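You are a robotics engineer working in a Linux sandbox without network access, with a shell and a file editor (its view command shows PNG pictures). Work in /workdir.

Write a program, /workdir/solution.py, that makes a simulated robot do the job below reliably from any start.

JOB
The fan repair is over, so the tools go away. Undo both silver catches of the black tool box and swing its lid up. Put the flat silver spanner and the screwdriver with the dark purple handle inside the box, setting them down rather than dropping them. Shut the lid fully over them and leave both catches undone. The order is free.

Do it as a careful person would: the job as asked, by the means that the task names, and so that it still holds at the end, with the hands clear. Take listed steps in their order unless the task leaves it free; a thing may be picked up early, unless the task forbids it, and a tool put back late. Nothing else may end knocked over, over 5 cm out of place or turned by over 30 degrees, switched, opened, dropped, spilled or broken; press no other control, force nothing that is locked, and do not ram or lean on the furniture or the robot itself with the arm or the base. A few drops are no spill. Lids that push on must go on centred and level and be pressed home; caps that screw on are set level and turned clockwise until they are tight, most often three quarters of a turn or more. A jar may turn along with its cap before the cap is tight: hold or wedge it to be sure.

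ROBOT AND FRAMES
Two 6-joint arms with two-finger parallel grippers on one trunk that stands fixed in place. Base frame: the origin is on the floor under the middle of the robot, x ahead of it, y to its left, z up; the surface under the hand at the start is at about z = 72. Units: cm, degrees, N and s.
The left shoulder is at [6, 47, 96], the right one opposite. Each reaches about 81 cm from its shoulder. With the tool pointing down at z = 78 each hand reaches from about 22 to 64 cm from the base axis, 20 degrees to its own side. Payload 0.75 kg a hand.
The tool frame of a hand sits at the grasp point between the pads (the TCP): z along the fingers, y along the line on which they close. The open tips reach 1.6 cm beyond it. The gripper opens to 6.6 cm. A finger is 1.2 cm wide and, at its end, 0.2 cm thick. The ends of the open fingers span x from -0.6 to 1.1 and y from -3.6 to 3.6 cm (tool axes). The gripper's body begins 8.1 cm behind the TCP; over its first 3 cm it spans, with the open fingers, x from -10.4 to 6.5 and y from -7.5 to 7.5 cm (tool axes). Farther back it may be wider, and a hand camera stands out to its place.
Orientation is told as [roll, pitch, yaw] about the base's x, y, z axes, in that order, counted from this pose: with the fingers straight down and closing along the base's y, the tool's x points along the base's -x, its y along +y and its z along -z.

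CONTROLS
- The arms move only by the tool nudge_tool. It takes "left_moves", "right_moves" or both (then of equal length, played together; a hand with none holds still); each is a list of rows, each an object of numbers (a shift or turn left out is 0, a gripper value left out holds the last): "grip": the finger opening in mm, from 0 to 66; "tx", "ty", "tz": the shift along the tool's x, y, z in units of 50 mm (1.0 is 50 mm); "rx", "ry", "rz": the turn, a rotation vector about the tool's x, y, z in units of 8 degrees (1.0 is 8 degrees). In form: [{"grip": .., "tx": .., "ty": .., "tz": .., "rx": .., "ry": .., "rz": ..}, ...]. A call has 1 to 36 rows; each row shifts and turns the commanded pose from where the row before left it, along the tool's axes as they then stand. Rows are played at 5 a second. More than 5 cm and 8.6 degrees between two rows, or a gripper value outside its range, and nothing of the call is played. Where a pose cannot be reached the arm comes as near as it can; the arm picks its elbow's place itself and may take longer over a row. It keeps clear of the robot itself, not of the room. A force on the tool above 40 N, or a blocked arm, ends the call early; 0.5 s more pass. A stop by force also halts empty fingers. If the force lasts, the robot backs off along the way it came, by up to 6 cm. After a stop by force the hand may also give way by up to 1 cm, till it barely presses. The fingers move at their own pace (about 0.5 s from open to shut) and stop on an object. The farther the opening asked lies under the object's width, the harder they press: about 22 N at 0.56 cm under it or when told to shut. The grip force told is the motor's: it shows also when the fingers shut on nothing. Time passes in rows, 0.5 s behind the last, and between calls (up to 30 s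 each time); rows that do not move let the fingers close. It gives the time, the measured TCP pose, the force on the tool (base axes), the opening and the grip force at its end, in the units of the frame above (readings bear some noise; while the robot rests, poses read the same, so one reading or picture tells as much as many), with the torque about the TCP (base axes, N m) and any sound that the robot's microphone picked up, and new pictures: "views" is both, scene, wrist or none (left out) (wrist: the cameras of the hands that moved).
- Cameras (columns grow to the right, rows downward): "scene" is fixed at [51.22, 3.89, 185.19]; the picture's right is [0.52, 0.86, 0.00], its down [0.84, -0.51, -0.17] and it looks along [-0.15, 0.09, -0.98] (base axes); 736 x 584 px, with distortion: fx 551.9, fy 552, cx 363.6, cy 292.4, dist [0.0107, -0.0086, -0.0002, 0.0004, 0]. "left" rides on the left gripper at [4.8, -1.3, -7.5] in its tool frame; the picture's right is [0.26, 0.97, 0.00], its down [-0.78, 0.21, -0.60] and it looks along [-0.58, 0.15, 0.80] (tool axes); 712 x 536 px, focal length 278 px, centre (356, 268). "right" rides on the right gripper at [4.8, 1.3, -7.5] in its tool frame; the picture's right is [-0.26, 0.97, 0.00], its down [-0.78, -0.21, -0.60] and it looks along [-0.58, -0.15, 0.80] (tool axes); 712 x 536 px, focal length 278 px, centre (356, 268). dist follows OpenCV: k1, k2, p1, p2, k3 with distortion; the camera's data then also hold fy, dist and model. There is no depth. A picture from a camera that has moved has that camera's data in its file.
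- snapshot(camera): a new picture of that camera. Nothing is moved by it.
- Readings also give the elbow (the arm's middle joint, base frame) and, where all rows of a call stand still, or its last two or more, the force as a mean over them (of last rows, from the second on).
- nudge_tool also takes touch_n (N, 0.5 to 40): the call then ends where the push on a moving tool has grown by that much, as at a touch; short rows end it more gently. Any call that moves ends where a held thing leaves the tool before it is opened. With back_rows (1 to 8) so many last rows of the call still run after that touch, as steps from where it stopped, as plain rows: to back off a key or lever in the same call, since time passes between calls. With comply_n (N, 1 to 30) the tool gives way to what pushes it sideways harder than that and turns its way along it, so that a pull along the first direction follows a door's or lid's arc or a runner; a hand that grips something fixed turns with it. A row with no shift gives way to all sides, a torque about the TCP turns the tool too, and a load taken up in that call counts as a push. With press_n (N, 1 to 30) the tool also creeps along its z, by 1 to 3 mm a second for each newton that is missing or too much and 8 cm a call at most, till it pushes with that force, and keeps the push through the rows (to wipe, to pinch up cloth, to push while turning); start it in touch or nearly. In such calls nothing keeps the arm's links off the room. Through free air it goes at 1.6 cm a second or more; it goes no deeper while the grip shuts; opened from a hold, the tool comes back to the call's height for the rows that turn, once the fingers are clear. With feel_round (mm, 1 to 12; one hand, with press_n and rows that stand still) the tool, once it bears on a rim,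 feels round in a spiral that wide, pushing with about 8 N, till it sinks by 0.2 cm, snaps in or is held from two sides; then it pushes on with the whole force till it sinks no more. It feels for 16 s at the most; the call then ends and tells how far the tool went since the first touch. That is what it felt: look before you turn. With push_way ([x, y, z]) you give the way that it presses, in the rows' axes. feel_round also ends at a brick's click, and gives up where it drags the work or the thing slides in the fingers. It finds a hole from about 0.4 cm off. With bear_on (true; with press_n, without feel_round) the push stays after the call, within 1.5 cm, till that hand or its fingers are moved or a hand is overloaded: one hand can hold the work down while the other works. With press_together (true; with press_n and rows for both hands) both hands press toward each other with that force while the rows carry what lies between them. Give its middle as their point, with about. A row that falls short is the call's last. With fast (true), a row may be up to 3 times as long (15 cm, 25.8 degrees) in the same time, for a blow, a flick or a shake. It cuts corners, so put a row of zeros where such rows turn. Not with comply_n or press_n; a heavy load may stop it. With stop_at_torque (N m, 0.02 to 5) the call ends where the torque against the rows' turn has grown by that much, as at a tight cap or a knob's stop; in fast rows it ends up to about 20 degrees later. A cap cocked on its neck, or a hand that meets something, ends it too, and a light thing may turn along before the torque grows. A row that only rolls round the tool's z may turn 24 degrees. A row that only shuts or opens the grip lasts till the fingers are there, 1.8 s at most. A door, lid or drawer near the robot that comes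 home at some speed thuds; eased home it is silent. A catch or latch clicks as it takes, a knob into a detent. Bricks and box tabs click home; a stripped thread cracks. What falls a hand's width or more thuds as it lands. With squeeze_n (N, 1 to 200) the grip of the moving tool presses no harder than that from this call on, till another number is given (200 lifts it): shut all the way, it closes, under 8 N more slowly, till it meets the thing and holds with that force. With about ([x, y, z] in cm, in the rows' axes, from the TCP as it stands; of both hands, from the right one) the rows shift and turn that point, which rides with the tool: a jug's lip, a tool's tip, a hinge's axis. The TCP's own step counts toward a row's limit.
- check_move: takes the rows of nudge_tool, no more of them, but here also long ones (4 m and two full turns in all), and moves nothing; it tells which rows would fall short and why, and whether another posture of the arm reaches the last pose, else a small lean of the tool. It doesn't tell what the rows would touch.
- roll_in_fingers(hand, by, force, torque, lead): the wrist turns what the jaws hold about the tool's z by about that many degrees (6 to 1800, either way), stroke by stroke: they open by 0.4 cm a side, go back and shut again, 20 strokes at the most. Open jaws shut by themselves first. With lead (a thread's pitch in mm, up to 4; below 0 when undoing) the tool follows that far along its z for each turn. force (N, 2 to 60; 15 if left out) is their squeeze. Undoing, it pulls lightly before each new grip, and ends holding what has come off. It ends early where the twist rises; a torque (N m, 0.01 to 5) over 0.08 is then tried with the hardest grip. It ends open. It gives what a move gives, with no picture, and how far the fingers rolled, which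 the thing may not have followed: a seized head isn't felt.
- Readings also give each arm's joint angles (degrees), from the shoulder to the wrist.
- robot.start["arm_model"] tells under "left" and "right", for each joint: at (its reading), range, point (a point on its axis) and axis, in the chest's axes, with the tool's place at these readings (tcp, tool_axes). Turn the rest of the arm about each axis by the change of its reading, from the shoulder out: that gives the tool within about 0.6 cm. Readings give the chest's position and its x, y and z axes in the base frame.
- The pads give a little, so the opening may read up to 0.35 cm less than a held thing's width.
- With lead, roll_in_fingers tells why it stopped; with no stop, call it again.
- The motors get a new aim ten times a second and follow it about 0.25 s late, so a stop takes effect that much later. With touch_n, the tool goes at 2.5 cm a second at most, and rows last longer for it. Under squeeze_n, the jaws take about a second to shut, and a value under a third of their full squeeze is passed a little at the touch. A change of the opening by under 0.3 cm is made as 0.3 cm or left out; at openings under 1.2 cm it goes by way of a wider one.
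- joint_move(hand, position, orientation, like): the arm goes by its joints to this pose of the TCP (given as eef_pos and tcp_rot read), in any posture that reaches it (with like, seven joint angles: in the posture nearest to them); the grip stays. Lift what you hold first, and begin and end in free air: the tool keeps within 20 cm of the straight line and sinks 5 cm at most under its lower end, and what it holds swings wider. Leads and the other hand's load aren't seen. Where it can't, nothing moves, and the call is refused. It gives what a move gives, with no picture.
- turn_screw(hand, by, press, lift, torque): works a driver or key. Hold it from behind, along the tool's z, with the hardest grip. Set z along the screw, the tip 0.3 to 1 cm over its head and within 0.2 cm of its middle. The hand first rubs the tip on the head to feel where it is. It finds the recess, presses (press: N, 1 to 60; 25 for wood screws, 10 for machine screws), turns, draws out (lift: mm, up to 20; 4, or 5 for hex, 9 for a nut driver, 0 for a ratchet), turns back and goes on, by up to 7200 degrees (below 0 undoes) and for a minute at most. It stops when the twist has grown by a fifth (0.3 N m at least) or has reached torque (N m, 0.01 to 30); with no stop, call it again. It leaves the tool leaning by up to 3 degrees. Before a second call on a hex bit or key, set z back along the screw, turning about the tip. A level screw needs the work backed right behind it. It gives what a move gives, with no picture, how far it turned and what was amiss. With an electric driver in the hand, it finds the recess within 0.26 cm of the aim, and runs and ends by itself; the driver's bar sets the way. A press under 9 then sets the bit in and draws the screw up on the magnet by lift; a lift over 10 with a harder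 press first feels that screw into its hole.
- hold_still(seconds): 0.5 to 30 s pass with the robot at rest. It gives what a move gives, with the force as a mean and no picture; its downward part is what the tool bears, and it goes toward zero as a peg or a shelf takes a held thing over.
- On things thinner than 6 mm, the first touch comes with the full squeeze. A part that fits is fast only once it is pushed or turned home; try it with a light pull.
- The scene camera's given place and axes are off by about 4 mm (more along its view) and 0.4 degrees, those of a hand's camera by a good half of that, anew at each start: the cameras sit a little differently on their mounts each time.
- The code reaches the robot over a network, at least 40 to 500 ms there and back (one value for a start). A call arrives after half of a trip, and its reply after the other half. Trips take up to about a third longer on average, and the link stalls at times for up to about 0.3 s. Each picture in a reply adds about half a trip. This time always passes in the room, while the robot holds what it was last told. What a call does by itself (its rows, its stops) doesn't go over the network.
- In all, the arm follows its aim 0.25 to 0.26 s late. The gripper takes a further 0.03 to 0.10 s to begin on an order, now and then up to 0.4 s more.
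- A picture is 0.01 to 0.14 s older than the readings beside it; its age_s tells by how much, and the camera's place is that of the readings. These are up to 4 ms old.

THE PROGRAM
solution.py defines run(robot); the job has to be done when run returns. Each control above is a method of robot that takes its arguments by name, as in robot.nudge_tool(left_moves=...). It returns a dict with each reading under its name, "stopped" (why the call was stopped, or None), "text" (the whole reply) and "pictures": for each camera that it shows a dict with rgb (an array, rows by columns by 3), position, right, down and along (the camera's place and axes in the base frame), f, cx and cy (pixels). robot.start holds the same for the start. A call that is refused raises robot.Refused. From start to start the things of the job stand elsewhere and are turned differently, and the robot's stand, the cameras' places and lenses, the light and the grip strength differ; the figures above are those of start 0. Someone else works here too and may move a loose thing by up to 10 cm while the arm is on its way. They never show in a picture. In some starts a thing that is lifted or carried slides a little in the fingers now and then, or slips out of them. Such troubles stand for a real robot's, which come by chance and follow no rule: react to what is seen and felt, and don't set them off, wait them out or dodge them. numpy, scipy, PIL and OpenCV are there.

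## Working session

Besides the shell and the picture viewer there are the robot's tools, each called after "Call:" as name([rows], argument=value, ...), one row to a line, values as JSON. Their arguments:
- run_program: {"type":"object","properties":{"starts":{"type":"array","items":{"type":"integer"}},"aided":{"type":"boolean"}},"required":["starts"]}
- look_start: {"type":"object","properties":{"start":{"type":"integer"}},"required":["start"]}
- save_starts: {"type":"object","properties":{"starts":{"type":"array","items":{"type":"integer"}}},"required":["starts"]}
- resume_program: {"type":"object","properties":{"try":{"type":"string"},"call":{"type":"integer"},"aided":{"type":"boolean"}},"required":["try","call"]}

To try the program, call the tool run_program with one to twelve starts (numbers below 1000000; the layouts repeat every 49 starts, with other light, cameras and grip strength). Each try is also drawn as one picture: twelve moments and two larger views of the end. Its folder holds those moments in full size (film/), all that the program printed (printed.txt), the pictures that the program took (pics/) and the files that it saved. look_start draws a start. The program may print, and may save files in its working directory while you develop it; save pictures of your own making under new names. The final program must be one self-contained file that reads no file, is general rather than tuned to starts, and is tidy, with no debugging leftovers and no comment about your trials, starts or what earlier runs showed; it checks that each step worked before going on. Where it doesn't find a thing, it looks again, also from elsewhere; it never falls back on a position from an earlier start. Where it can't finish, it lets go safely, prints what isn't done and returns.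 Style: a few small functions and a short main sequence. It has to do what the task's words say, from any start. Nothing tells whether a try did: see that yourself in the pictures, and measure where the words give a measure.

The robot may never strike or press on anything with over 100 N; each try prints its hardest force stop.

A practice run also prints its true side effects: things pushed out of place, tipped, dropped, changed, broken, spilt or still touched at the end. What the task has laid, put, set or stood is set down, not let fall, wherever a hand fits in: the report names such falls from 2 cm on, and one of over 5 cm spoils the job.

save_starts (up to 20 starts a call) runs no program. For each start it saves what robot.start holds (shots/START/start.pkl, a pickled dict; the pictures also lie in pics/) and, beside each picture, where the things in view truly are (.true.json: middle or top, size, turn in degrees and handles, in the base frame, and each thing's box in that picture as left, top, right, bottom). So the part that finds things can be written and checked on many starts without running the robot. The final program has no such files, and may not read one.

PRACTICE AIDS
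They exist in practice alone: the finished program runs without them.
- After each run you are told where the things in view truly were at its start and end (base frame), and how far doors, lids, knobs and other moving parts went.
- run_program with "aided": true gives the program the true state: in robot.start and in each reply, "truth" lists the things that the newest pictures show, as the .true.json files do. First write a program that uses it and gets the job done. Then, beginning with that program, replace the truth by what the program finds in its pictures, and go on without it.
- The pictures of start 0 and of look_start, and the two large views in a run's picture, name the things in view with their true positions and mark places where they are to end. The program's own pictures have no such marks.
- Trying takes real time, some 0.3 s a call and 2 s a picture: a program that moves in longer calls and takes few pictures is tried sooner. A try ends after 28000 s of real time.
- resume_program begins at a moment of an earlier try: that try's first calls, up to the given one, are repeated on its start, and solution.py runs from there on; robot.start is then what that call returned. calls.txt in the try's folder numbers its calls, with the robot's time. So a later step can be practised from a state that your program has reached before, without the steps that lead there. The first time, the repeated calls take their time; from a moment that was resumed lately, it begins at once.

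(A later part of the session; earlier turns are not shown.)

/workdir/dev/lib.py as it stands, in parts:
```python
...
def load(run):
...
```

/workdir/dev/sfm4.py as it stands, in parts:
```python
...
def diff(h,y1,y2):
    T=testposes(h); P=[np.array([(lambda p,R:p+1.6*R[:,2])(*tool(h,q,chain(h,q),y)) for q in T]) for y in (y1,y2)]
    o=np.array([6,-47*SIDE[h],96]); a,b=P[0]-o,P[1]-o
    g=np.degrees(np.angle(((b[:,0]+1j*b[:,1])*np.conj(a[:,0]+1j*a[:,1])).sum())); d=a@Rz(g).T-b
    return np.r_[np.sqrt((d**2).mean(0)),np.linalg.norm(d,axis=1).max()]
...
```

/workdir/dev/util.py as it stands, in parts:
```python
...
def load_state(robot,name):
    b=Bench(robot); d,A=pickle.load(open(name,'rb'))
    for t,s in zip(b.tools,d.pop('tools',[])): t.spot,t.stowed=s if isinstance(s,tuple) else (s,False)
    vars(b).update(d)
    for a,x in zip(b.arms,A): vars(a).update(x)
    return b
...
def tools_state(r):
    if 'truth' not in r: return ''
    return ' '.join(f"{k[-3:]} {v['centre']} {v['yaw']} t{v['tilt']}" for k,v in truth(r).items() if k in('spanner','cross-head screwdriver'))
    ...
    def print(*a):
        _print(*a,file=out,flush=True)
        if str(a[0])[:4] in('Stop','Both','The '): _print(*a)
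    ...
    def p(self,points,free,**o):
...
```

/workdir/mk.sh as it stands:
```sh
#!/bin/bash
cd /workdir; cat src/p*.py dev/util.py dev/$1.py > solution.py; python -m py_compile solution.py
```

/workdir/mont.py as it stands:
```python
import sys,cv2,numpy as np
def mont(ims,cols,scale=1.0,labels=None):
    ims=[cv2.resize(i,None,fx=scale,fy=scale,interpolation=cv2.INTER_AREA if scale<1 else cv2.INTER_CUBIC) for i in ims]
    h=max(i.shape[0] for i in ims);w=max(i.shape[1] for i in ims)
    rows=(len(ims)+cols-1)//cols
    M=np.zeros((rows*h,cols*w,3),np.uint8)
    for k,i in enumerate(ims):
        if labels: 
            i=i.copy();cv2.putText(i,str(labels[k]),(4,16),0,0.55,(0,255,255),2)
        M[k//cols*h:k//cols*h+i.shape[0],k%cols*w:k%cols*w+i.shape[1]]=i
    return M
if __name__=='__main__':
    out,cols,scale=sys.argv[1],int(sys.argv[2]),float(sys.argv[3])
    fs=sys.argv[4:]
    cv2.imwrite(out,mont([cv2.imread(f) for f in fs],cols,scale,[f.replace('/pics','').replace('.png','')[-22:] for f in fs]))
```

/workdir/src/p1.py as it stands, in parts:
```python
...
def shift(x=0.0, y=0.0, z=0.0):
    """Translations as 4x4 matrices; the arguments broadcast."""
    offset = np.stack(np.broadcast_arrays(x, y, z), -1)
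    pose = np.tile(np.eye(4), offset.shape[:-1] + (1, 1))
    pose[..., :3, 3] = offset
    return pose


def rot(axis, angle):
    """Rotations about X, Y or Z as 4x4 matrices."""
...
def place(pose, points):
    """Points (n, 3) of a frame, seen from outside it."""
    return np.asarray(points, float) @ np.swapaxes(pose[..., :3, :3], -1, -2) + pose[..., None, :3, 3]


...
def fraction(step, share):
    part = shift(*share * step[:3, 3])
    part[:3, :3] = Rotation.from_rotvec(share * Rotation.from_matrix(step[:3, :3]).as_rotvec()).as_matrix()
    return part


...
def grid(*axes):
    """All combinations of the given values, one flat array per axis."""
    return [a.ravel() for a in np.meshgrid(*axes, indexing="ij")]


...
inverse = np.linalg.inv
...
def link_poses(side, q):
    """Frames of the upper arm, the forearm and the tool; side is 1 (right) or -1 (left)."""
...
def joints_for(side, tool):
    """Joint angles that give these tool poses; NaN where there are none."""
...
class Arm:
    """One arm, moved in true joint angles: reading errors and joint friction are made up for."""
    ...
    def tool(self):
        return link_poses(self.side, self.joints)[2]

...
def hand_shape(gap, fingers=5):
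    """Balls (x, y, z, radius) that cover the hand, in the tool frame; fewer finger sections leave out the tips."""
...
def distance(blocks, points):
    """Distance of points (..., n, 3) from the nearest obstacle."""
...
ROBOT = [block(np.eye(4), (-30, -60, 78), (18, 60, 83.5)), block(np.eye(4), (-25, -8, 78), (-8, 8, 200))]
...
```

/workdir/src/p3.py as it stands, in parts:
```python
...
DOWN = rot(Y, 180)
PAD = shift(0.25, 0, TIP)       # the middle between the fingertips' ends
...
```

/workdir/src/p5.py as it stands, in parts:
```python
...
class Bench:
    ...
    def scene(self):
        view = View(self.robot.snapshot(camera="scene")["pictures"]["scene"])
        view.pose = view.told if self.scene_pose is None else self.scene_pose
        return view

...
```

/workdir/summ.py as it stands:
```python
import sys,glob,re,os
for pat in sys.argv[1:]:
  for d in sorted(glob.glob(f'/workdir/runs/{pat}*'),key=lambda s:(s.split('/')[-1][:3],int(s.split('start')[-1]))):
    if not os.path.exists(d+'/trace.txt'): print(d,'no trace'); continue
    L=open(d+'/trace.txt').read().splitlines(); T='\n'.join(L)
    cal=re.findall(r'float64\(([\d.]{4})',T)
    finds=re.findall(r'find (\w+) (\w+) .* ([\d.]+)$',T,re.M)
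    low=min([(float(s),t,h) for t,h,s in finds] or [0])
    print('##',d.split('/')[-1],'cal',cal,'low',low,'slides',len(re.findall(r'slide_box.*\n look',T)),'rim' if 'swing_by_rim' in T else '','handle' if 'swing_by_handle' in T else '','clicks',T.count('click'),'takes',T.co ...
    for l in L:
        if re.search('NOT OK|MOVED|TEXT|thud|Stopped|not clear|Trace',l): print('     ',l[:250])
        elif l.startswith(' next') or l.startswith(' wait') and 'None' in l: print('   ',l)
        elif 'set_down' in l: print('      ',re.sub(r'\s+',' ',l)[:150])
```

```bash
cd /workdir && python summ.py 039 | cut -c1-170 | grep -v "set_down" | uniq -c | cut -c5-; sed -n 1,90p runs/039_start32/trace.txt | cut -c1-190
```

```text
  1 ## 039_start25 cal ['0.60'] low (0.56, 'scr', 'None') slides 0 rim  clicks 2 takes 6 sets 3
  1      next spa l [-20   0] 0 -> [ 34. -10.  72.] -80 0 5s
  1      next spa r [  0 180] 0 -> [56.6 -8.6 72.4] 150 -20 8s
  1      next scr r [10  0] -25 -> [ 58.6 -14.6  72.4] -104 20 12s
  1 ## 039_start28 cal ['0.57'] low (0.5, 'scr', 'None') slides 0 rim  clicks 2 takes 6 sets 3
  1      next scr l [10  0] -5 -> [48. 36. 72.] -19 0 17s
  1      next spa l [10  0] 0 -> [53.8 -2.4 72.4] 58 -30 7s
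  1      next scr l [-30   0] -25 -> [51.8 -5.4 72.4] -90 10 12s
  1 ## 039_start30 cal ['0.51'] low (0.59, 'scr', 'None') slides 0 rim  clicks 2 takes 4 sets 2
  1      next spa l [-30   0] 0 -> [55.7  0.5 72.4] -29 -20 4s
  1      next scr r [-20   0] 0 -> [58.8 -4.  72.4] 60 0 8s
  1 ## 039_start31 cal ['0.44'] low (0.56, 'scr', 'None') slides 0 rim  clicks 2 takes 4 sets 2
  1      next spa l [10  0] 0 -> [50.1 -4.5 72.4] 49 -30 9s
  1      next scr l [-10   0] 10 -> [49.6 -7.5 72.4] -115 30 12s
  1 ## 039_start32 cal ['0.62'] low (0.01, 'scr', 'r') slides 1 rim  clicks 2 takes 7 sets 1
  1      next spa l [ 10 180] 0 -> [51.5  1.6 72.4] 71 -20 3s
  1      next scr l [-10 180] 10 -> [50.5 -3.2 72.4] -78 10 14s
  1      next scr l [-20   0] 20 -> [50.5 -3.2 72.4] -78 10 15s
  1       MOVED cross-head screwdriver [25.4 28.4 73.3] [-6.3 17.9  5.7] take_up 337.7
  1          take_up l 337.7 err [ 0.1 -0.2  1. ] gap 0.0 ner [52.5, 1.6, 72.8] -108.0 t1 ver [-6.3, 17.9, 5.7] 173.0 t140 heard: thud 
  1       MOVED spanner [52.5  1.6 72.8] [56.4  1.9 72.8] slide_box 756.3
  1       MOVED tool box [48.2  2.4 78.1] [52.1  2.1 78.1] slide_box 756.3
  1       MOVED tape measure [55.4 -4.4 75.7] [60.1 -3.7 75.7] slide_box 756.3
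  1       MOVED pliers [46.2 -6.  73.2] [51.2 -6.5 73.2] slide_box 756.3
  1       MOVED masking tape [46.2 13.3 73.6] [48.6 12.6 73.6] slide_box 756.3
  1       Stopped: the screwdriver could not be brought into the box. Not done: put the tools in, shut the lid.
  1 ## 039_start34 cal ['0.51'] low (0.43, 'scr', 'None') slides 0 rim  clicks 2 takes 6 sets 3
  1      next scr l [0 0] 20 -> [44. 32. 72.] -160 0 11s
  1      next spa l [-10 180] 0 -> [47.6 -4.  72.4] -122 20 5s
  1      next scr l [-20   0] -5 -> [46.4 -8.4 72.4] -92 10 6s
  1 ## 039_start36 cal ['0.58'] low (0.49, 'spa', 'l') slides 0 rim  clicks 2 takes 4 sets 2
  1      next spa l [-20   0] 0 -> [55.8  2.2 72.4] -15 -20 3s
  1      next scr r [-10   0] 0 -> [57.7 -5.3 72.4] 74 -10 4s
  1 ## 039_start37 cal ['0.44'] low (0.68, 'scr', 'None') slides 0 rim  clicks 2 takes 10 sets 3
  1      next spa l [-20   0] 0 -> [30. -8. 72.] -80 0 10s
  1       TEXT ['left_force: [0.5, -0.8, 0.4]', 'left_grip_force: 25.7', 'stopped in row 5 (left hand): the held thing left the tool; the commanded pose is now the measured o
  1          go_up l 274.7 err [ 0.   0.1 -8.2] gap 0.0 l 100.0 r 100.0 lid 105.0 box [50.6, -5.7, 78.1] -89.0 t0  NOT OK stopped in row 5 (left hand): the held thing left th
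  1      next spa l [-20   0] 0 -> [30. -8. 72.] -80 0 11s
  1       MOVED spanner [28.2 37.8 85.2] [30.4 33.3 72.4] travel 310.7
  1       TEXT ['left_force: [-3.9, 3.3, -1.9]', 'left_grip_force: 25.9', 'stopped in row 4 (left hand): the held thing left the tool; the commanded pose is now the measured 
  1          travel l 310.7 err [ 2.  37.2  2.7] gap 0.0 ner [30.4, 33.3, 72.4] -98.0 t1 ver [32.3, -2.4, 73.5] -73.0 t0 heard: thud NOT OK stopped in row 4 (left hand): the 
  1      next spa l [-20   0] 0 -> [30. -8. 72.] -80 0 9s
  1      next spa r [ 10 180] 0 -> [53.8 -7.3 72.4] -103 10 3s
  1      next scr r [ 10 180] 20 -> [ 53.8 -10.3  72.4] -103 20 3s
  1 ## 039_start38 cal ['0.53'] low (0.64, 'scr', 'None') slides 0 rim  clicks 2 takes 6 sets 3
  1      next spa l [10  0] -3 -> [28. 22. 72.] -100 0 5s
  1      next spa l [ 20 180] 0 -> [49.6 -4.5 72.4] 75 -20 5s
  1      next scr r [ 10 180] 10 -> [48.6 -7.5 72.4] -89 10 4s
  1 ## 039_start39 cal ['0.48'] low (0.58, 'scr', 'None') slides 0 rim  clicks 2 takes 4 sets 2
  1      next spa l [-30   0] 0 -> [56.1  0.5 72.4] -29 -20 5s
  1      next scr r [-10   0] -35 -> [58.2 -6.9 72.4] 75 -10 7s
cal 20 (array([ 48.93,   2.04, 192.35]), np.float64(0.6233363699238361)) [array([-0.7, -0.1, -0.2,  1.2,  0.8, -0.9]), array([ 0.1,  0.4,  0.5, -0.4,  0.6, -1. ])]
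saved s0 t 117.6
== find the box [ 48.93   2.04 192.35]
 find spa None [35.2 55.5 66. ] 0.59
 find scr None [26.7 27.8 66. ] 0.46
saved s1 t 117.6
== find the tools [ 48.91   2.03 191.95]
 find spa None [35.2 55.5 66. ] 0.59
 wait spa l [ 10 180] 0 -> [46.7 12.3 72.4] -138 0 4s
 find scr None [26.7 27.8 66. ] 0.45
 wait scr l [20  0] 10 -> [47.4  9.4 72.4] 101 0 4s
saved s2 t 117.6
== clear the tools out of the way [ 48.92   2.03 191.99]
   undo_catch l 144.9 err [-0.1 -0.1  0. ] gap 0.0 l 100.0 r 0.0 lid -0.0 box [48.8, 1.8, 78.1] -78.0 t0 heard: click 
   undo_catch l 146.1 err [-0.1 -0.1  0. ] gap 0.0 l 100.0 r 0.0 lid -0.0 box [48.8, 1.8, 78.1] -78.0 t0  
   undo_catch r 167.7 err [-0.1 -0.  -0.1] gap 0.0 l 100.0 r 99.9 lid -0.0 box [48.8, 1.8, 78.1] -78.0 t0 heard: click 
   undo_catch r 168.9 err [-0.1 -0.  -0.1] gap 0.0 l 100.0 r 99.9 lid -0.0 box [48.8, 1.8, 78.1] -78.0 t0  
saved s3 t 174.3
== undo the catches [ 48.91   2.03 191.97]
 find spa None [35.2 55.5 66. ] 0.59
 wait spa l [ 10 180] 0 -> [46.7 12.3 72.4] -138 0 3s
 find scr None [26.8 27.9 69. ] 0.46
 wait scr l [20  0] 10 -> [47.4  9.4 72.4] 101 0 3s
   swing_by_rim l 199.8 err [-0.3 -0.  -0.5] gap 6.59 l 100.0 r 100.0 lid 0.9 box [48.8, 1.8, 78.1] -78.0 t0  
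   swing_by_rim l 207.2 err [-0.3 -0.3 -0.5] gap 6.59 l 100.0 r 100.0 lid 34.4 box [48.8, 1.8, 78.1] -78.0 t0  
   swing_by_rim l 214.6 err [-0.2  0.1 -0.5] gap 0.46 l 100.0 r 100.0 lid 96.9 box [47.8, 2.3, 78.1] -78.0 t0  
   swing_by_rim l 218.6 err [-0.3 -0.1  0.3] gap 4.0 l 100.0 r 100.0 lid 105.0 box [48.2, 2.4, 78.1] -79.0 t0  
 look [ 48.3    2.52 191.31] 105 [0.71, 0.9]
saved s4 t 224.7
== open the lid [ 48.3    2.52 191.31]
 find spa None [35.2 55.5 66. ] 0.59
 next spa l [ 10 180] 0 -> [51.5  1.6 72.4] 71 -20 3s
 find spa l [ 34.5  55.  246. ] 1.0
   come_down l 240.2 err [-0.1 -0.   0.3] gap 3.24 ner [35.0, 55.1, 72.4] -113.0 t1 ver [26.5, 27.9, 73.5] 68.0 t0  
   take_up l 241.4 err [ 0. -0. -0.] gap 3.27 ner [35.0, 55.1, 72.4] -113.0 t1 ver [26.5, 27.9, 73.5] 68.0 t0  
   take_up l 242.6 err [0.2 0.  0. ] gap 1.27 ner [35.0, 55.1, 72.4] -113.0 t1 ver [26.5, 27.9, 73.5] 68.0 t0  
   come_down l 258.4 err [ 0.4 -0.1  0.4] gap 1.27 ner [52.2, 1.7, 73.3] -107.0 t20 ver [26.5, 27.9, 73.5] 68.0 t0  
   set_down l 260.6 err [ 0.6 -0.2  0.5] gap 3.29 ner [52.5, 1.6, 72.8] -108.0 t1 ver [26.5, 27.9, 73.5] 68.0 t0  
 find spa l [51.6 -0.3 69. ] 1.01
 find scr None [26.8 27.9 69. ] 0.44
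 next scr l [-10 180] 10 -> [50.5 -3.2 72.4] -78 10 14s
 find scr l [26.  27.4 69. ] 1.34
   come_down l 297.1 err [ 0.3 -0.1  2. ] gap 4.4 ner [52.5, 1.6, 72.8] -108.0 t1 ver [26.5, 27.9, 73.5] 68.0 t0  
   take_up l 298.3 err [-0.2  0.6  0.9] gap 4.4 ner [52.5, 1.6, 72.8] -108.0 t1 ver [26.5, 27.9, 73.5] 68.0 t0  
   take_up l 300.7 err [ 0.2 -0.2  0.7] gap 0.0 ner [52.5, 1.6, 72.8] -108.0 t1 ver [25.6, 28.3, 73.3] 68.0 t30  
 find scr None [25.8 28.2 66. ] 0.65
 next scr l [-20   0] 20 -> [50.5 -3.2 72.4] -78 10 15s
 find scr l [25.2 28.  66. ] 1.16
   come_down l 334.1 err [ 0.3 -0.2  1.6] gap 4.37 ner [52.5, 1.6, 72.8] -108.0 t1 ver [25.6, 28.3, 73.3] 68.0 t30  
   take_up l 335.3 err [-0.2  0.4  0.6] gap 4.37 ner [52.5, 1.6, 72.8] -108.0 t1 ver [25.4, 28.4, 73.3] 69.0 t31  
MOVED cross-head screwdriver [25.4 28.4 73.3] [-6.3 17.9  5.7] take_up 337.7
   take_up l 337.7 err [ 0.1 -0.2  1. ] gap 0.0 ner [52.5, 1.6, 72.8] -108.0 t1 ver [-6.3, 17.9, 5.7] 173.0 t140 heard: thud 
 find scr None [ 47.9  -8.6 303. ] 0.3
 find scr l [ 24.6   6.9 105. ] 0.08
 find scr r [ 31.4   4.6 228. ] 0.05
 find scr l [43.2 -7.  63. ] 0.34
 find scr r [ 44.  -12.9 309. ] 0.35
 find scr r [ 36.1 -32.   30. ] 0.05
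 find scr l [ 37.1  -4.1 123. ] 0.07
 find scr r [ 47.9 -11.  282. ] 0.34
 find scr l [ 43.1 -19.6 162. ] 0.07
 find scr r [ 44.5  17.7 285. ] 0.13
 find scr l [ 47.9 -10.6 303. ] 0.22
 find scr l [ 50.3  12.5 228. ] 0.11
 find scr r [ 54.1  12.7 306. ] 0.13
 find scr l [21.9 32.  75. ] 0.08
 find scr r [ 37.5   6.4 234. ] 0.06
 find scr l [22.3 37.9 75. ] 0.09
 find scr l [22.2 43.2 90. ] 0.12
 find scr r [ 42.2 -46.   87. ] 0.08
 find scr r [ 47.7 -10.2 339. ] 0.2
 find scr l [ 44.6 -12.2 276. ] 0.27
 find scr r [ 43.8  -7.5 270. ] 0.18
 find scr l [ 44. -12. 309.] 0.39
 find scr l [44.5 25.3 42. ] 0.1
 find scr r [ 48.3  16.  324. ] 0.11
 find scr l [ 29.7   6.8 216. ] 0.03
 find scr r [ 35.7   5.8 267. ] 0.05
 find scr l [ 31.8  17.9 189. ] 0.03
 find scr l [ 52.4  62.  174. ] 0.04
 find scr r [ 69.5 -29.5   3. ] 0.04
 find scr r [ 48.1  -9.8 219. ] 0.12
 find scr l [ 49.2 -11.9 228. ] 0.25
 find scr r [ 49.1 -12.3 228. ] 0.24
 find scr l [ 48.5 -11.5 285. ] 0.28
 find scr l [46.2 17.   6. ] 0.09
 find scr r [ 34.1  18.4 144. ] 0.1
 find scr l [ 41.6   5.4 204. ] 0.05
 find scr l [ 50.6  18.5 267. ] 0.03
 find scr l [ 67.4  61.9 201. ] 0.07
```

View /workdir/runs/039_start32/film.png

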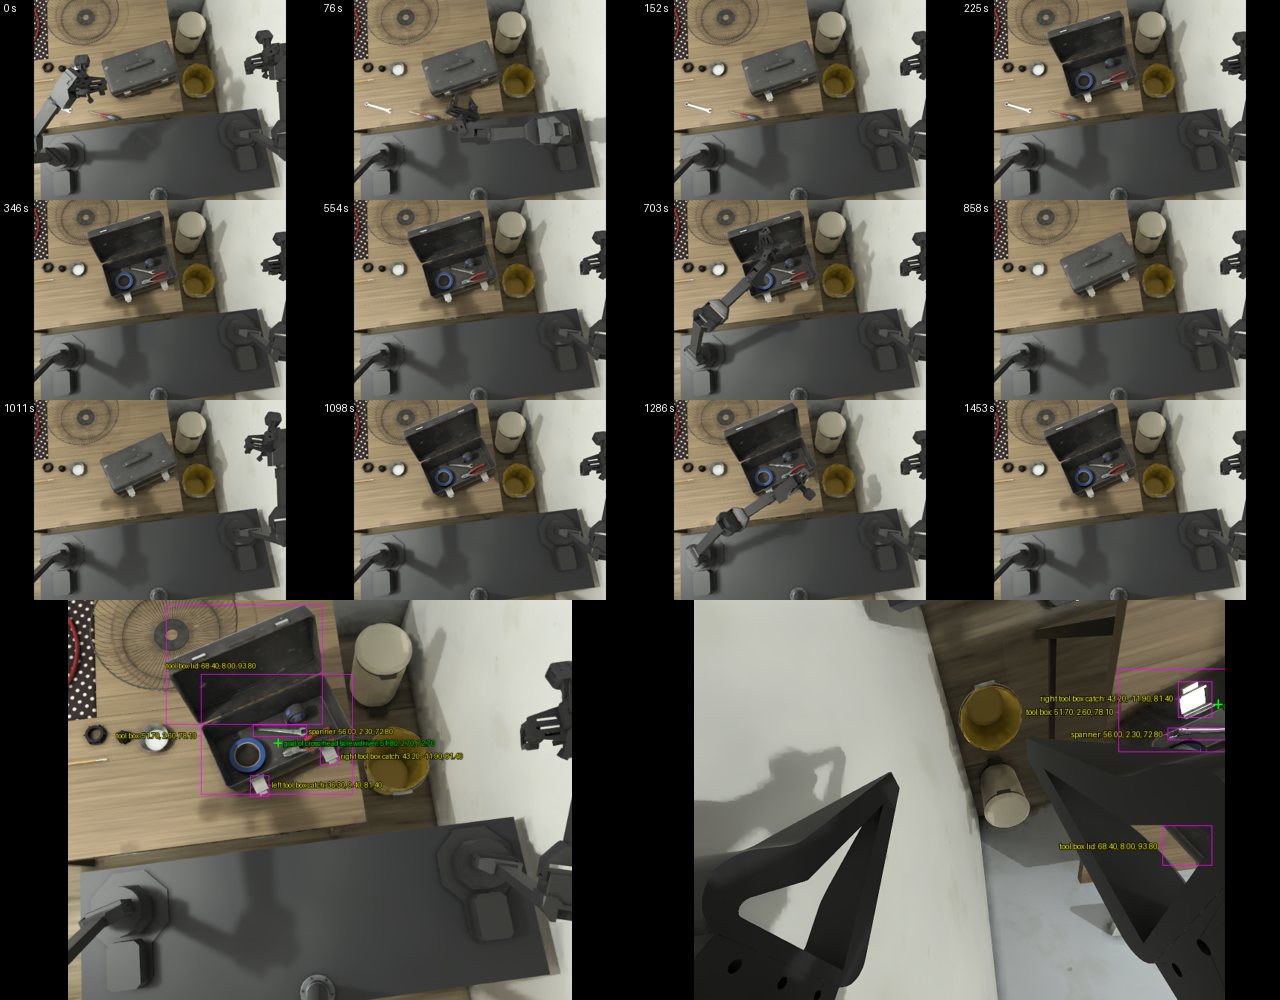

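```bash
cd /workdir && awk '$2>275 && $2<345' runs/039_start32/calls.txt | cut -c1-150; grep -n "def hand_paths" -A10 solution.py | head -14; ls runs/039_start32/film
```

```text
81 291.9 s nudge_tool
82 293.4 s nudge_tool
83 295.9 s nudge_tool
84 297.1 s nudge_tool
85 298.3 s nudge_tool
86 299.5 s nudge_tool
87 300.7 s nudge_tool
88 303.5 s nudge_tool
89 308.3 s nudge_tool
90 308.4 s snapshot
91 328.4 s nudge_tool
92 330.3 s nudge_tool
93 332.7 s nudge_tool
94 334.1 s nudge_tool
95 335.3 s nudge_tool
96 336.5 s nudge_tool
97 337.7 s nudge_tool
98 340.7 s nudge_tool
793:def hand_paths(tool, rests, hold, roll):
794-    """The hand comes down to a tool that rests at these poses, at last along its fingers, until a tip bears on the surface."""
795-    lean, flip = hold
796-    (lean_sin, roll_sin), (lean_cos, roll_cos) = np.sin(np.radians([lean, roll])), np.cos(np.radians([lean, roll]))
797-    sink = ((tool.height - (tool.width / 2 + 0.2) * abs(roll_sin)) / roll_cos - 0.6 * abs(lean_sin)) / lean_cos
798-    grasp = shift(tool.balance, 0, tool.height) @ rot(X, roll) @ rot(Y, lean) @ rot(Z, flip) @ shift(z=-sink)
799-    up = np.array([13, 9, 6, 2.5, 0])
800-    return rests[..., None, :, :] @ (shift(0, -np.clip(up, 0, 1.3) * roll_sin / roll_cos, up) @ grasp @ DOWN @ inverse(PAD))
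801-
802-
803-def held_shape(tool, hold):
00_0s.png
01_76s.png
02_152s.png
03_225s.png
04_346s.png
05_554s.png
06_703s.png
07_858s.png
08_1011s.png
09_1098s.png
10_1286s.png
11_1453s.png
```

```bash
cd /workdir && cat > dev/e22.py <<'E'
def run(robot):
    b=load_state(robot,'/workdir/runs/039_start32/s4.pkl'); a=b.arms[0]; a.reply=robot.start
    r=robot.hold_still(seconds=0.5); a.reply=r
    print(a.joints,a.reading,a.errors); print(a.tool); print('tip',(a.tool@PAD)[:3,3],'F',r['left_force'],r['left_torque'],r['left_eef_pos'],r['left_tcp_rot'])
    h=hand_shape(a.gap); p=place(a.tool,h[:,:3]); d=distance(ROBOT,p)-h[:,3]; i=d.argsort()[:3]; print(h[i],p[i],d[i])
    for c in('left','scene'):
        s=robot.snapshot(camera=c); print(tools_state(s))
E
./mk.sh e22
```

```text
(no output)
```

Call:
resume_program(try="039_start32", call=84, aided=true)

```text
start 32: the program ran to its end; ended at 298 s after 3 calls; force stops 0; side effects: none; picture: runs/040_start32/film.png
truly, at the start (base frame, cm): left tool box catch middle [35.4, 10.4, 84.3], turned to 0.0 degrees (shut 0.0, open 100.0); right tool box catch middle [40.1, -11.5, 84.3], turned to 0.0 degrees (shut 0.0, open 100.0); tool box lid middle [48.7, 1.8, 88.7], turned to -0.0 degrees (shut 0.0, open 105.0); spanner middle [35.0, 55.1, 72.4], turned -113.0 degrees; tool box middle [48.8, 1.8, 78.1], turned -78.0 degrees; cross-head screwdriver middle [26.5, 27.9, 73.5], turned 68.0 degrees
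truly, at the end (base frame, cm): left tool box catch middle [33.7, 11.0, 81.4], turned to 100.0 degrees (shut 0.0, open 100.0); right tool box catch middle [38.1, -11.0, 81.4], turned to 100.0 degrees (shut 0.0, open 100.0); tool box lid middle [65.4, 5.8, 93.8], turned to 105.0 degrees (shut 0.0, open 105.0); spanner middle [52.5, 1.6, 72.8], turned -108.0 degrees; tool box middle [48.2, 2.4, 78.1], turned -79.0 degrees; cross-head screwdriver middle [26.5, 27.9, 73.5], turned 68.0 degrees; masking tape middle [46.2, 13.2, 73.6], turned 101.0 degrees; right table drawer middle [41.2, 10.2, 61.1], slid to 0.0 (shut 0.0, open 30.0); pliers middle [46.2, -6.1, 73.2], turned 101.0 degrees; steel parts dish middle [58.0, 42.0, 73.3], turned -90.0 degrees; tape measure middle [55.3, -4.4, 75.7], turned 101.0 degrees
truly, parts that move: left tool box catch turns from 0 (shut) to 100 (open) degrees: 0 at the start, 0 to 100 on the way, 100 at the end; right tool box catch turns from 0 (shut) to 100 (open) degrees: 0 at the start, 0 to 100 on the way, 100 at the end; tool box lid turns from 0 (shut) to 105 (open) degrees: -0 at the start, -0 to 105 on the way, 105 at the end; right table drawer slides from 0 (shut) to 300 (open) mm: 0 at the start, 0 to 0 on the way, 0 at the end; left table drawer slides from 0 (shut) to 300 (open) mm: 0 at the start, 0 to 0 on the way, 0 at the end
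[ 54.38  26.94 119.9   -4.09  47.01 -54.06] [ 55.1  27.  119.9  -5.3  46.2 -53.2] [-0.72 -0.13 -0.19  1.21  0.81 -0.86  0.01  0.12  0.15  0.12 -0.21  0.26 -0.15  0.02]
[[ 0.38  0.92 -0.1  24.64]
 [ 0.91 -0.35  0.22 22.77]
 [ 0.17 -0.17 -0.97 75.57]
 [ 0.    0.    0.    1.  ]]
tip [24.58 23.36 74.06] F [1.2, -1.6, 4.8] [0.33, 0.24, 0.05] [24.77, 22.48, 75.48] [-8.9, 10.2, -113.2]
[[ -1.2  -5.9  -9.8   1.8]
 [  1.2  -5.9  -9.8   1.8]
 [ -8.    0.  -10.5   2.6]] [[19.69 21.54 85.88]
 [20.6  23.73 86.29]
 [22.64 13.14 84.37]] [1.12 2.01 2.12]
ner [52.5, 1.6, 72.8] -108.0 t1 ver [26.5, 27.9, 73.5] 68.0 t0
ner [52.5, 1.6, 72.8] -108.0 t1 ver [26.5, 27.9, 73.5] 68.0 t0
```

```bash
cd /workdir && ls runs/040_start32/pics && python -c "
import cv2,glob,numpy as np
l=cv2.imread(sorted(glob.glob('runs/040_start32/pics/*left.png'))[-1]); s=cv2.imread(sorted(glob.glob('runs/040_start32/pics/*scene.png'))[-1])
g=lambda i:(255*(i/255)**.6).astype('uint8')
s=cv2.resize(s[230:430,100:330],None,fx=2.68,fy=2.68,interpolation=cv2.INTER_CUBIC)
cv2.imwrite('v/a.png',np.hstack([g(l),g(s)[:536]]))"
```

```text
116_left.json
116_left.png
117_scene.json
117_scene.png
```

View /workdir/v/a.png

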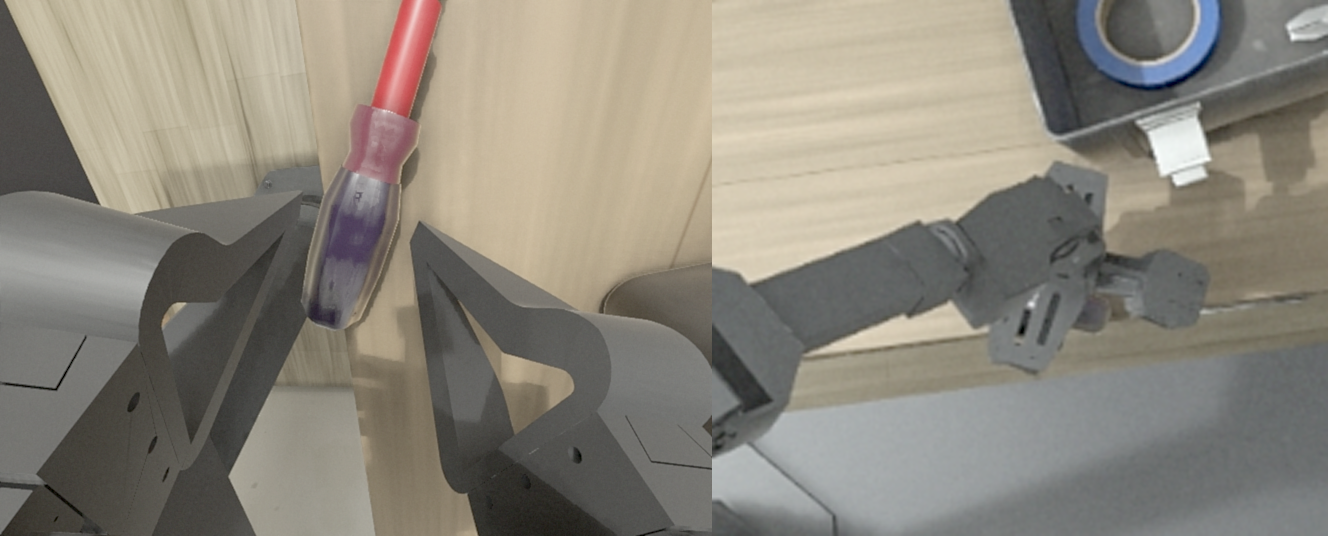

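```bash
cd /workdir && cat > dev/e22.py <<'E'
def run(robot):
    b=load_state(robot,'/workdir/runs/039_start32/s4.pkl'); a=b.arms[0]; a.reply=robot.start
    print(robot.start['text'])
    T=link_poses(a.side,a.reading)[2]
    h=hand_shape(6.6); p=place(T,h[:,:3]); d=distance(ROBOT,p)-h[:,3]; i=d.argsort()[:3]; print(h[i],p[i],d[i])
    for dz in (0.5,1,2,3):
        v=T[:3,:3].T@[0,0,-dz]/5
        print(dz,robot.check_move(left_moves=[dict(tx=v[0],ty=v[1],tz=v[2])])['text'])
E
./mk.sh e22
```

```text
(no output)
```

Call:
resume_program(try="039_start32", call=84, aided=true)

```text
start 32: the program ran to its end; ended at 297 s after 4 calls; force stops 0; side effects: none; picture: runs/041_start32/film.png
truly, at the start (base frame, cm): left tool box catch middle [35.4, 10.4, 84.3], turned to 0.0 degrees (shut 0.0, open 100.0); right tool box catch middle [40.1, -11.5, 84.3], turned to 0.0 degrees (shut 0.0, open 100.0); tool box lid middle [48.7, 1.8, 88.7], turned to -0.0 degrees (shut 0.0, open 105.0); spanner middle [35.0, 55.1, 72.4], turned -113.0 degrees; tool box middle [48.8, 1.8, 78.1], turned -78.0 degrees; cross-head screwdriver middle [26.5, 27.9, 73.5], turned 68.0 degrees
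truly, at the end (base frame, cm): left tool box catch middle [33.7, 11.0, 81.4], turned to 100.0 degrees (shut 0.0, open 100.0); right tool box catch middle [38.1, -11.0, 81.4], turned to 100.0 degrees (shut 0.0, open 100.0); tool box lid middle [65.4, 5.8, 93.8], turned to 105.0 degrees (shut 0.0, open 105.0); spanner middle [52.5, 1.6, 72.8], turned -108.0 degrees; tool box middle [48.2, 2.4, 78.1], turned -79.0 degrees; cross-head screwdriver middle [26.5, 27.9, 73.5], turned 68.0 degrees; masking tape middle [46.2, 13.2, 73.6], turned 101.0 degrees; right table drawer middle [41.2, 10.2, 61.1], slid to 0.0 (shut 0.0, open 30.0); pliers middle [46.2, -6.1, 73.2], turned 101.0 degrees; steel parts dish middle [58.0, 42.0, 73.3], turned -90.0 degrees; tape measure middle [55.3, -4.4, 75.7], turned 101.0 degrees
truly, parts that move: left tool box catch turns from 0 (shut) to 100 (open) degrees: 0 at the start, 0 to 100 on the way, 100 at the end; right tool box catch turns from 0 (shut) to 100 (open) degrees: 0 at the start, 0 to 100 on the way, 100 at the end; tool box lid turns from 0 (shut) to 105 (open) degrees: -0 at the start, -0 to 105 on the way, 105 at the end; right table drawer slides from 0 (shut) to 300 (open) mm: 0 at the start, 0 to 0 on the way, 0 at the end
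t: 297.1
left_eef_pos: [24.79, 22.46, 75.5]
left_tcp_rot: [-8.9, 10.2, -113.2]
left_force: [2.2, -2.5, 5.1]
left_torque: [0.37, 0.26, 0.08]
left_finger_gap: 4.4
left_grip_force: 0.1
left_joint angles: [55.1, 27.0, 0.0, 119.8, -5.3, 46.3, -53.2]
left_elbow: [16.83, 31.52, 120.0]
left hand out of reach, approached as far as the arm can: row 3 (row 3: the arm would meet the robot's body; short by 0.5 cm and 0.0 degrees)
right_eef_pos: [28.53, -52.96, 116.13]
right_tcp_rot: [0.0, -0.9, -1.3]
right_force: [0.4, -0.6, 0.0]
right_torque: [-0.05, 0.02, 0.02]
right_finger_gap: 0.0
right_grip_force: 20.5
right_joint angles: [-15.0, -21.2, 0.0, 91.8, 0.2, 108.6, -13.7]
right_elbow: [0.89, -45.6, 126.11]
left joints allow a turn about the tool's z of: [120.0, 0.0]
chest position: [0.0, -0.02, 95.99]
chest axes: [[1.0, 0.0, 0.0], [0.0, 1.0, 0.0], [0.0, 0.0, 1.0]]
[[-1.2 -5.9 -9.8  1.8]
 [-1.6 -4.5 -4.4  1.2]
 [-1.9 -4.5 -6.4  1.2]] [[19.59 21.33 85.72]
 [20.33 21.66 80.19]
 [20.36 20.94 82.08]] [0.94 1.13 1.16]
0.5 left hand would fall short: row 1 (row 1: the arm would meet the robot's body; short by 0.5 cm and 0.0 degrees; no clear posture reaches the last pose from here; it does with the tool turned by [6.0, 14.0, 3.0] degrees about the base axes)
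1 left hand would fall short: row 1 (row 1: the arm would meet the robot's body; short by 1.0 cm and 0.0 degrees; no clear posture reaches the last pose from here; it does with the tool turned by [6.0, 14.0, 3.0] degrees about the base axes)
2 left hand would fall short: row 1 (row 1: the arm would meet the robot's body; short by 2.0 cm and 0.0 degrees; no clear posture reaches the last pose from here; it does with the tool turned by [6.0, 14.0, 3.0] degrees about the base axes)
3 left hand would fall short: row 1 (row 1: the arm would meet the robot's body; short by 3.0 cm and 0.0 degrees; no clear posture reaches the last pose from here; it does with the tool turned by [6.0, 14.0, 3.0] degrees about the base axes)
```

```bash
cd /workdir && cat > dev/e22.py <<'E'
import re
def run(robot):
    a=Arm(robot,'left'); rng=np.random.default_rng(0); out=[]
    T0=link_poses(a.side,a.reading)[2]; h=hand_shape(6.6)
    def row(A,B):
        s=inverse(A)@B; return dict(zip(("tx","ty","tz","rx","ry","rz"),np.r_[s[:3,3]/5,Rotation.from_matrix(s[:3,:3]).as_rotvec(degrees=True)/8].tolist()))
    n=0
    while n<700:
        Rm=rot(Z,rng.uniform(-180,180))@rot(X,rng.uniform(-40,40))@rot(Y,rng.uniform(-40,40))@DOWN
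        y=rng.uniform(5,35); z=rng.uniform(73,78)
        xs=np.arange(45,15,-0.1); P=shift(xs,y,z)@Rm
        d=(distance(ROBOT,place(P,h[:,:3]))-h[:,3]).min(1)
        if d[0]<3 or d[-1]>-2: continue
        x0=xs[(d<2.6).argmax()]; P=shift(x0-0.15*np.arange(33),y,z)@Rm
        q=joints_for(a.side,P)
        if np.isnan(q).any(): continue
        mid=shift(x0+3,y,z+15)@Rm
        way=np.array([T0@fraction(inverse(T0)@mid,s) for s in np.linspace(0,1,20)]); qq=joints_for(a.side,way)
        if np.isnan(qq).any() or abs(np.diff(qq,axis=0)).max()>30: continue
        L=[T0,mid,shift(x0+3,y,z)@Rm,*P]
        t=robot.check_move(left_moves=[row(A,B) for A,B in zip(L,L[1:])])['text']; n+=1
        out.append((P,t))
        if n<4: print(t[:400])
    pickle.dump(out,open('guard.pkl','wb'))
E
./mk.sh e22
```

```text
(no output)
```

Call:
resume_program(try="039_start32", call=80)

```text
start 32: the program ran to its end; ended at 343 s after 700 calls; force stops 0; side effects: none; picture: runs/042_start32/film.png
truly, at the start (base frame, cm): left tool box catch middle [35.4, 10.4, 84.3], turned to 0.0 degrees (shut 0.0, open 100.0); right tool box catch middle [40.1, -11.5, 84.3], turned to 0.0 degrees (shut 0.0, open 100.0); tool box lid middle [48.7, 1.8, 88.7], turned to -0.0 degrees (shut 0.0, open 105.0); spanner middle [35.0, 55.1, 72.4], turned -113.0 degrees; tool box middle [48.8, 1.8, 78.1], turned -78.0 degrees; cross-head screwdriver middle [26.5, 27.9, 73.5], turned 68.0 degrees
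truly, at the end (base frame, cm): left tool box catch middle [33.7, 11.0, 81.4], turned to 100.0 degrees (shut 0.0, open 100.0); right tool box catch middle [38.1, -11.0, 81.4], turned to 100.0 degrees (shut 0.0, open 100.0); tool box lid middle [65.4, 5.8, 93.8], turned to 105.0 degrees (shut 0.0, open 105.0); spanner middle [52.5, 1.6, 72.8], turned -108.0 degrees; tool box middle [48.2, 2.4, 78.1], turned -79.0 degrees; cross-head screwdriver middle [26.5, 27.9, 73.5], turned 68.0 degrees
truly, parts that move: left tool box catch turns from 0 (shut) to 100 (open) degrees: 0 at the start, 0 to 100 on the way, 100 at the end; right tool box catch turns from 0 (shut) to 100 (open) degrees: 0 at the start, 0 to 100 on the way, 100 at the end; tool box lid turns from 0 (shut) to 105 (open) degrees: -0 at the start, -0 to 105 on the way, 105 at the end; right table drawer slides from 0 (shut) to 300 (open) mm: 0 at the start, 0 to 0 on the way, 0 at the end; left table drawer slides from 0 (shut) to 300 (open) mm: 0 at the start, 0 to 0 on the way, 0 at the end
left hand would fall short: row 31, 32, 33, 34, 35 (row 31: the arm would meet the robot's body; short by 0.4 cm and 0.0 degrees; no clear posture reaches the last pose from here; it does with the tool turned by [-4.0, 14.0, 3.0] degrees about the base axes)
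left hand would fall short: row 28, 29, 30, 31, 32, 33, 34, 35 (row 28: the arm would meet the robot's body; short by 0.4 cm and 0.0 degrees; no clear posture reaches the last pose from here; it does with the tool turned by [6.0, 14.0, 1.0] degrees about the base axes)
left hand would fall short: row 21, 22, 23, 24, 25, 26, 27, 28, 29, 30, 31, 32, 33, 34, 35 (row 21: the arm would meet the robot's body; short by 0.4 cm and 0.0 degrees; no clear posture reaches the last pose from here; it does with the tool turned by [-12.0, 8.0, 3.0] degrees about the base axes)
```

```bash
cd /workdir && cat > dev/t47.py <<'E'
exec(open('/workdir/dev/lib.py').read())
import re
out=pickle.load(open('runs/042_start32/guard.pkl','rb')); h=hand_shape(6.6); D=[]; odd=0
for P,t in out:
    m=re.search(r'\(row (\d+): (.*?); short by ([\d.]+)',t)
    if not m: odd+=1; D.append((P[-1],-1)); continue
    if 'body' not in m[2] or int(m[1])<3: print(t[:200]); continue
    i=int(m[1])-3; D.append((P[i]@np.eye(4)+np.pad([[float(m[3])]],((0,3),(3,0))),1))
print(len(D),odd)
B=np.array([p for p,k in D if k>0]); pickle.dump((B,np.array([p for p,k in D if k<0])),open('v/guard.pkl','wb'))
d=distance(ROBOT,place(B,h[:,:3]))-h[:,3]; i=d.argmin(1); dm=d.min(1)
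print(np.percentile(dm,[0,5,25,50,75,95,100]))
for k in np.unique(i): print(h[k],(i==k).sum(),np.percentile(dm[i==k],[0,25,50,75,100]))
E
python dev/t47.py
```

```text
left hand would fall short: row 2, 3, 4, 5, 6, 7, 8, 9, 10, 11, 12, 13, 14, 15, 16, 17, 18, 19, 20, 21, 22, 23, 24, 25, 26, 27, 28, 29, 30, 31, 32, 33, 34, 35 (row 2: joint 6 at its end (1 is at the s
left hand would fall short: row 2, 3, 4, 5, 6, 7, 8, 9, 10, 11, 12, 13, 14, 15, 16, 17, 18, 19, 20, 21, 22, 23, 24, 25, 26, 27, 28, 29, 30, 31, 32, 33, 34, 35 (row 2: joint 6 at its end (1 is at the s
left hand would fall short: row 2, 3, 4, 5, 6, 7, 8, 9, 10, 11, 12, 13, 14, 15, 16, 17, 18, 19, 20, 21, 22, 23, 24, 25, 26, 27, 28, 29, 30, 31, 32, 33, 34, 35 (row 2: joint 6 at its end (1 is at the s
left hand would fall short: row 2, 3, 4, 5, 6, 7, 8, 9, 10, 11, 12, 13, 14, 15, 16, 17, 18, 19, 20, 21, 22, 23, 24, 25, 26, 27, 28, 29, 30, 31, 32, 33, 34, 35 (row 2: joint 6 at its end (1 is at the s
left hand would fall short: row 2, 3, 4, 5, 6, 7, 8, 9, 10, 11, 12, 13, 14, 15, 16, 17, 18, 19, 20, 21, 22, 23, 24, 25, 26, 27, 28, 29, 30, 31, 32, 33, 34, 35 (row 2: joint 6 at its end (1 is at the s
left hand would fall short: row 2, 3, 4, 5, 6, 7, 8, 9, 10, 11, 12, 13, 14, 15, 16, 17, 18, 19, 20, 21, 22, 23, 24, 25, 26, 27, 28, 29, 30, 31, 32, 33, 34, 35 (row 2: joint 6 at its end (1 is at the s
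left hand would fall short: row 2, 3, 4, 5, 6, 7, 8, 9, 10, 11, 12, 13, 14, 15, 16, 17, 18, 19, 20, 21, 22, 23, 24, 25, 26, 27, 28, 29, 30, 31, 32, 33, 34, 35 (row 2: joint 6 at its end (1 is at the s
left hand would fall short: row 2, 3, 4, 5, 23, 24, 25, 26, 27, 28, 29, 30, 31, 32, 33, 34, 35 (row 2: the arm can't take that pose from this posture; short by 8.5 cm and 0.0 degrees; no clear posture
left hand would fall short: row 2, 3, 4, 5, 6, 7, 8, 9, 10, 11, 12, 13, 14, 15, 16, 17, 18, 19, 20, 21, 22, 23, 24, 25, 26, 27, 28, 29, 30, 31, 32, 33, 34, 35 (row 2: joint 6 at its end (1 is at the s
left hand would fall short: row 2, 3, 4, 5, 6, 7, 8, 9, 10, 11, 12, 13, 14, 15, 16, 17, 18, 19, 20, 21, 22, 23, 24, 25, 26, 27, 28, 29, 30, 31, 32, 33, 34, 35 (row 2: joint 6 at its end (1 is at the s
left hand would fall short: row 2, 3, 4, 5, 6, 7, 8, 9, 10, 11, 12, 13, 14, 15, 16, 17, 18, 19, 20, 21, 22, 23, 24, 25, 26, 27, 28, 29, 30, 31, 32, 33, 34, 35 (row 2: joint 6 at its end (1 is at the s
left hand would fall short: row 2, 3, 4, 5, 6, 7, 8, 9, 10, 11, 12, 13, 14, 15, 16, 17, 18, 19, 20, 21, 22, 23, 24, 25, 26, 27, 28, 29, 30, 31, 32, 33, 34, 35 (row 2: joint 6 at its end (1 is at the s
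left hand would fall short: row 2, 3, 4, 5, 6, 7, 8, 9, 10, 11, 12, 13, 14, 15, 16, 17, 18, 19, 20, 21, 22, 23, 24, 25, 26, 27, 28, 29, 30, 31, 32, 33, 34, 35 (row 2: joint 6 at its end (1 is at the s
left hand would fall short: row 2, 3, 4, 5, 6, 7, 8, 9, 10, 11, 12, 13, 14, 15, 16, 17, 18, 19, 20, 21, 22, 23, 24, 25, 26, 27, 28, 29, 30, 31, 32, 33, 34, 35 (row 2: joint 6 at its end (1 is at the s
left hand would fall short: row 2, 3, 4, 5, 6, 7, 8, 9, 10, 11, 12, 13, 14, 15, 16, 17, 18, 19, 20, 21, 22, 23, 24, 25, 26, 27, 28, 29, 30, 31, 32, 33, 34, 35 (row 2: joint 6 at its end (1 is at the s
685 35
[-1.89 -1.5  -0.91 -0.51 -0.23  0.26  0.81]
[  0.    0.  -13.    3.6] 3 [-0.61 -0.43 -0.25 -0.17 -0.09]
[  0.    0.  -17.    3.6] 4 [-1.   -0.66 -0.53 -0.41 -0.09]
[ 5.  0. -8.  2.] 110 [-1.89 -1.46 -1.12 -0.91 -0.49]
[ -8.    0.  -10.5   2.6] 42 [-1.17 -0.17 -0.01  0.24  0.81]
[ -7.    0.  -13.    3.2] 47 [-1.89 -0.72 -0.28  0.25  0.63]
[-1.2 -5.9 -9.8  1.8] 36 [-1.18 -0.8  -0.5  -0.1   0.78]
[-1.2  5.9 -9.8  1.8] 15 [-0.8  -0.55 -0.05  0.06  0.5 ]
[ 1.2 -5.9 -9.8  1.8] 76 [-1.67 -1.1  -0.9  -0.66  0.49]
[ 1.2  5.9 -9.8  1.8] 40 [-1.26 -1.04 -0.88 -0.6   0.35]
[-1.9 -4.5 -6.4  1.2] 3 [-0.18 -0.16 -0.14 -0.06  0.02]
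[ 2.3 -4.5 -6.4  1.2] 8 [-0.91 -0.63 -0.38 -0.16  0.27]
[ 2.3  4.5 -6.4  1.2] 6 [-0.53 -0.41 -0.23 -0.2   0.25]
[-1.6 -4.5 -4.4  1.2] 35 [-0.92 -0.41 -0.26 -0.18  0.14]
[-1.6  4.5 -4.4  1.2] 17 [-0.52 -0.33 -0.2  -0.11  0.62]
[ 2.  -4.5 -4.4  1.2] 46 [-1.15 -0.58 -0.46 -0.38  0.03]
[ 2.   4.5 -4.4  1.2] 49 [-1.2  -0.61 -0.45 -0.33  0.14]
[-0.9 -4.1 -1.9  0.8] 15 [-0.56 -0.43 -0.34 -0.24  0.19]
[-0.9  4.1 -1.9  0.8] 8 [-0.68 -0.45 -0.37 -0.33 -0.08]
[ 1.3 -4.1 -1.9  0.8] 28 [-0.78 -0.54 -0.33 -0.16  0.08]
[ 1.3  4.1 -1.9  0.8] 21 [-0.71 -0.62 -0.5  -0.28 -0.18]
[-0.5 -3.7  0.1  0.4] 6 [-0.58 -0.57 -0.47 -0.28 -0.12]
[-0.5  3.7  0.1  0.4] 6 [-0.33 -0.24 -0.18 -0.08 -0.06]
[ 0.9 -3.7  0.1  0.4] 10 [-0.56 -0.49 -0.24 -0.18 -0.06]
[0.9 3.7 0.1 0.4] 9 [-0.48 -0.37 -0.24 -0.07  0.08]
[-0.25 -3.45  1.45  0.15] 2 [-0.52 -0.48 -0.45 -0.41 -0.37]
[-0.25  3.45  1.45  0.15] 2 [-0.61 -0.57 -0.54 -0.5  -0.46]
[ 0.65 -3.45  1.45  0.15] 3 [-0.47 -0.44 -0.41 -0.29 -0.17]
[0.65 3.45 1.45 0.15] 3 [-0.59 -0.47 -0.35 -0.28 -0.21]
```

```bash
cd /workdir && cat > dev/t48.py <<'E'
exec(open('/workdir/dev/lib.py').read())
Bd,F=pickle.load(open('v/guard.pkl','rb')); h=hand_shape(6.6)
dm=(distance(ROBOT,place(Bd,h[:,:3]))-h[:,3]).min(1)
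bad=Bd[dm>0.15]; print(len(bad))
# carve
g=np.transpose(grid(np.arange(-14,9,.5),np.arange(-10,10.1,.5),np.arange(-18,2,1.)))
m=np.full(len(g),9.)
for P in np.concatenate([Bd,F]): m=np.minimum(m,distance(ROBOT[:1],place(P,g)))
own=(np.linalg.norm(g[:,None]-h[:,:3],axis=2)-h[:,3]).min(1)
V=m.reshape(46,41,20); O=own.reshape(46,41,20); ims=[]
for k in range(20):
    im=np.dstack([255*(O[...,k]<0),255*(V[...,k]>0),0*O[...,k]]).astype('uint8'); im=cv2.resize(im,None,fx=5,fy=5,interpolation=0)
    cv2.putText(im,str(k-18),(2,14),0,.5,(255,255,255)); ims.append(im)
cv2.imwrite('v/a.png',np.vstack([np.hstack(ims[i:i+7]+[0*ims[0]]*(7-len(ims[i:i+7]))) for i in range(0,20,7)]))
# greedy extra balls (mirrored in y), radius = carved distance + 0.4
C=g[(m>0.8)&(g[:,1]>=0)&(own<3)]; r=m[(m>0.8)&(g[:,1]>=0)&(own<3)]+0.3
Dm=np.minimum(*[np.array([distance(ROBOT[:1],place(P,C*[1,s,1])) for P in Bd]) for s in(1,-1)])-r
cur=dm.copy()
for _ in range(3):
    sc=(np.maximum(np.minimum(cur[:,None],Dm)+0.1,0)**2).sum(0); k=sc.argmin(); cur=np.minimum(cur,Dm[:,k]); print(C[k],r[k],np.percentile(cur,[0,5,50,95,99,100]))
E
python dev/t48.py
```

```text
43
[ -9.5   1.  -11. ] 1.2638404846191407 [-1.89 -1.5  -0.51  0.12  0.4   0.78]
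[-0.5  6.  -8. ] 1.1596267700195313 [-1.89 -1.5  -0.51  0.08  0.25  0.34]
[ -8.    2.5 -12. ] 1.2695625305175782 [-1.89 -1.5  -0.52  0.07  0.25  0.34]
```

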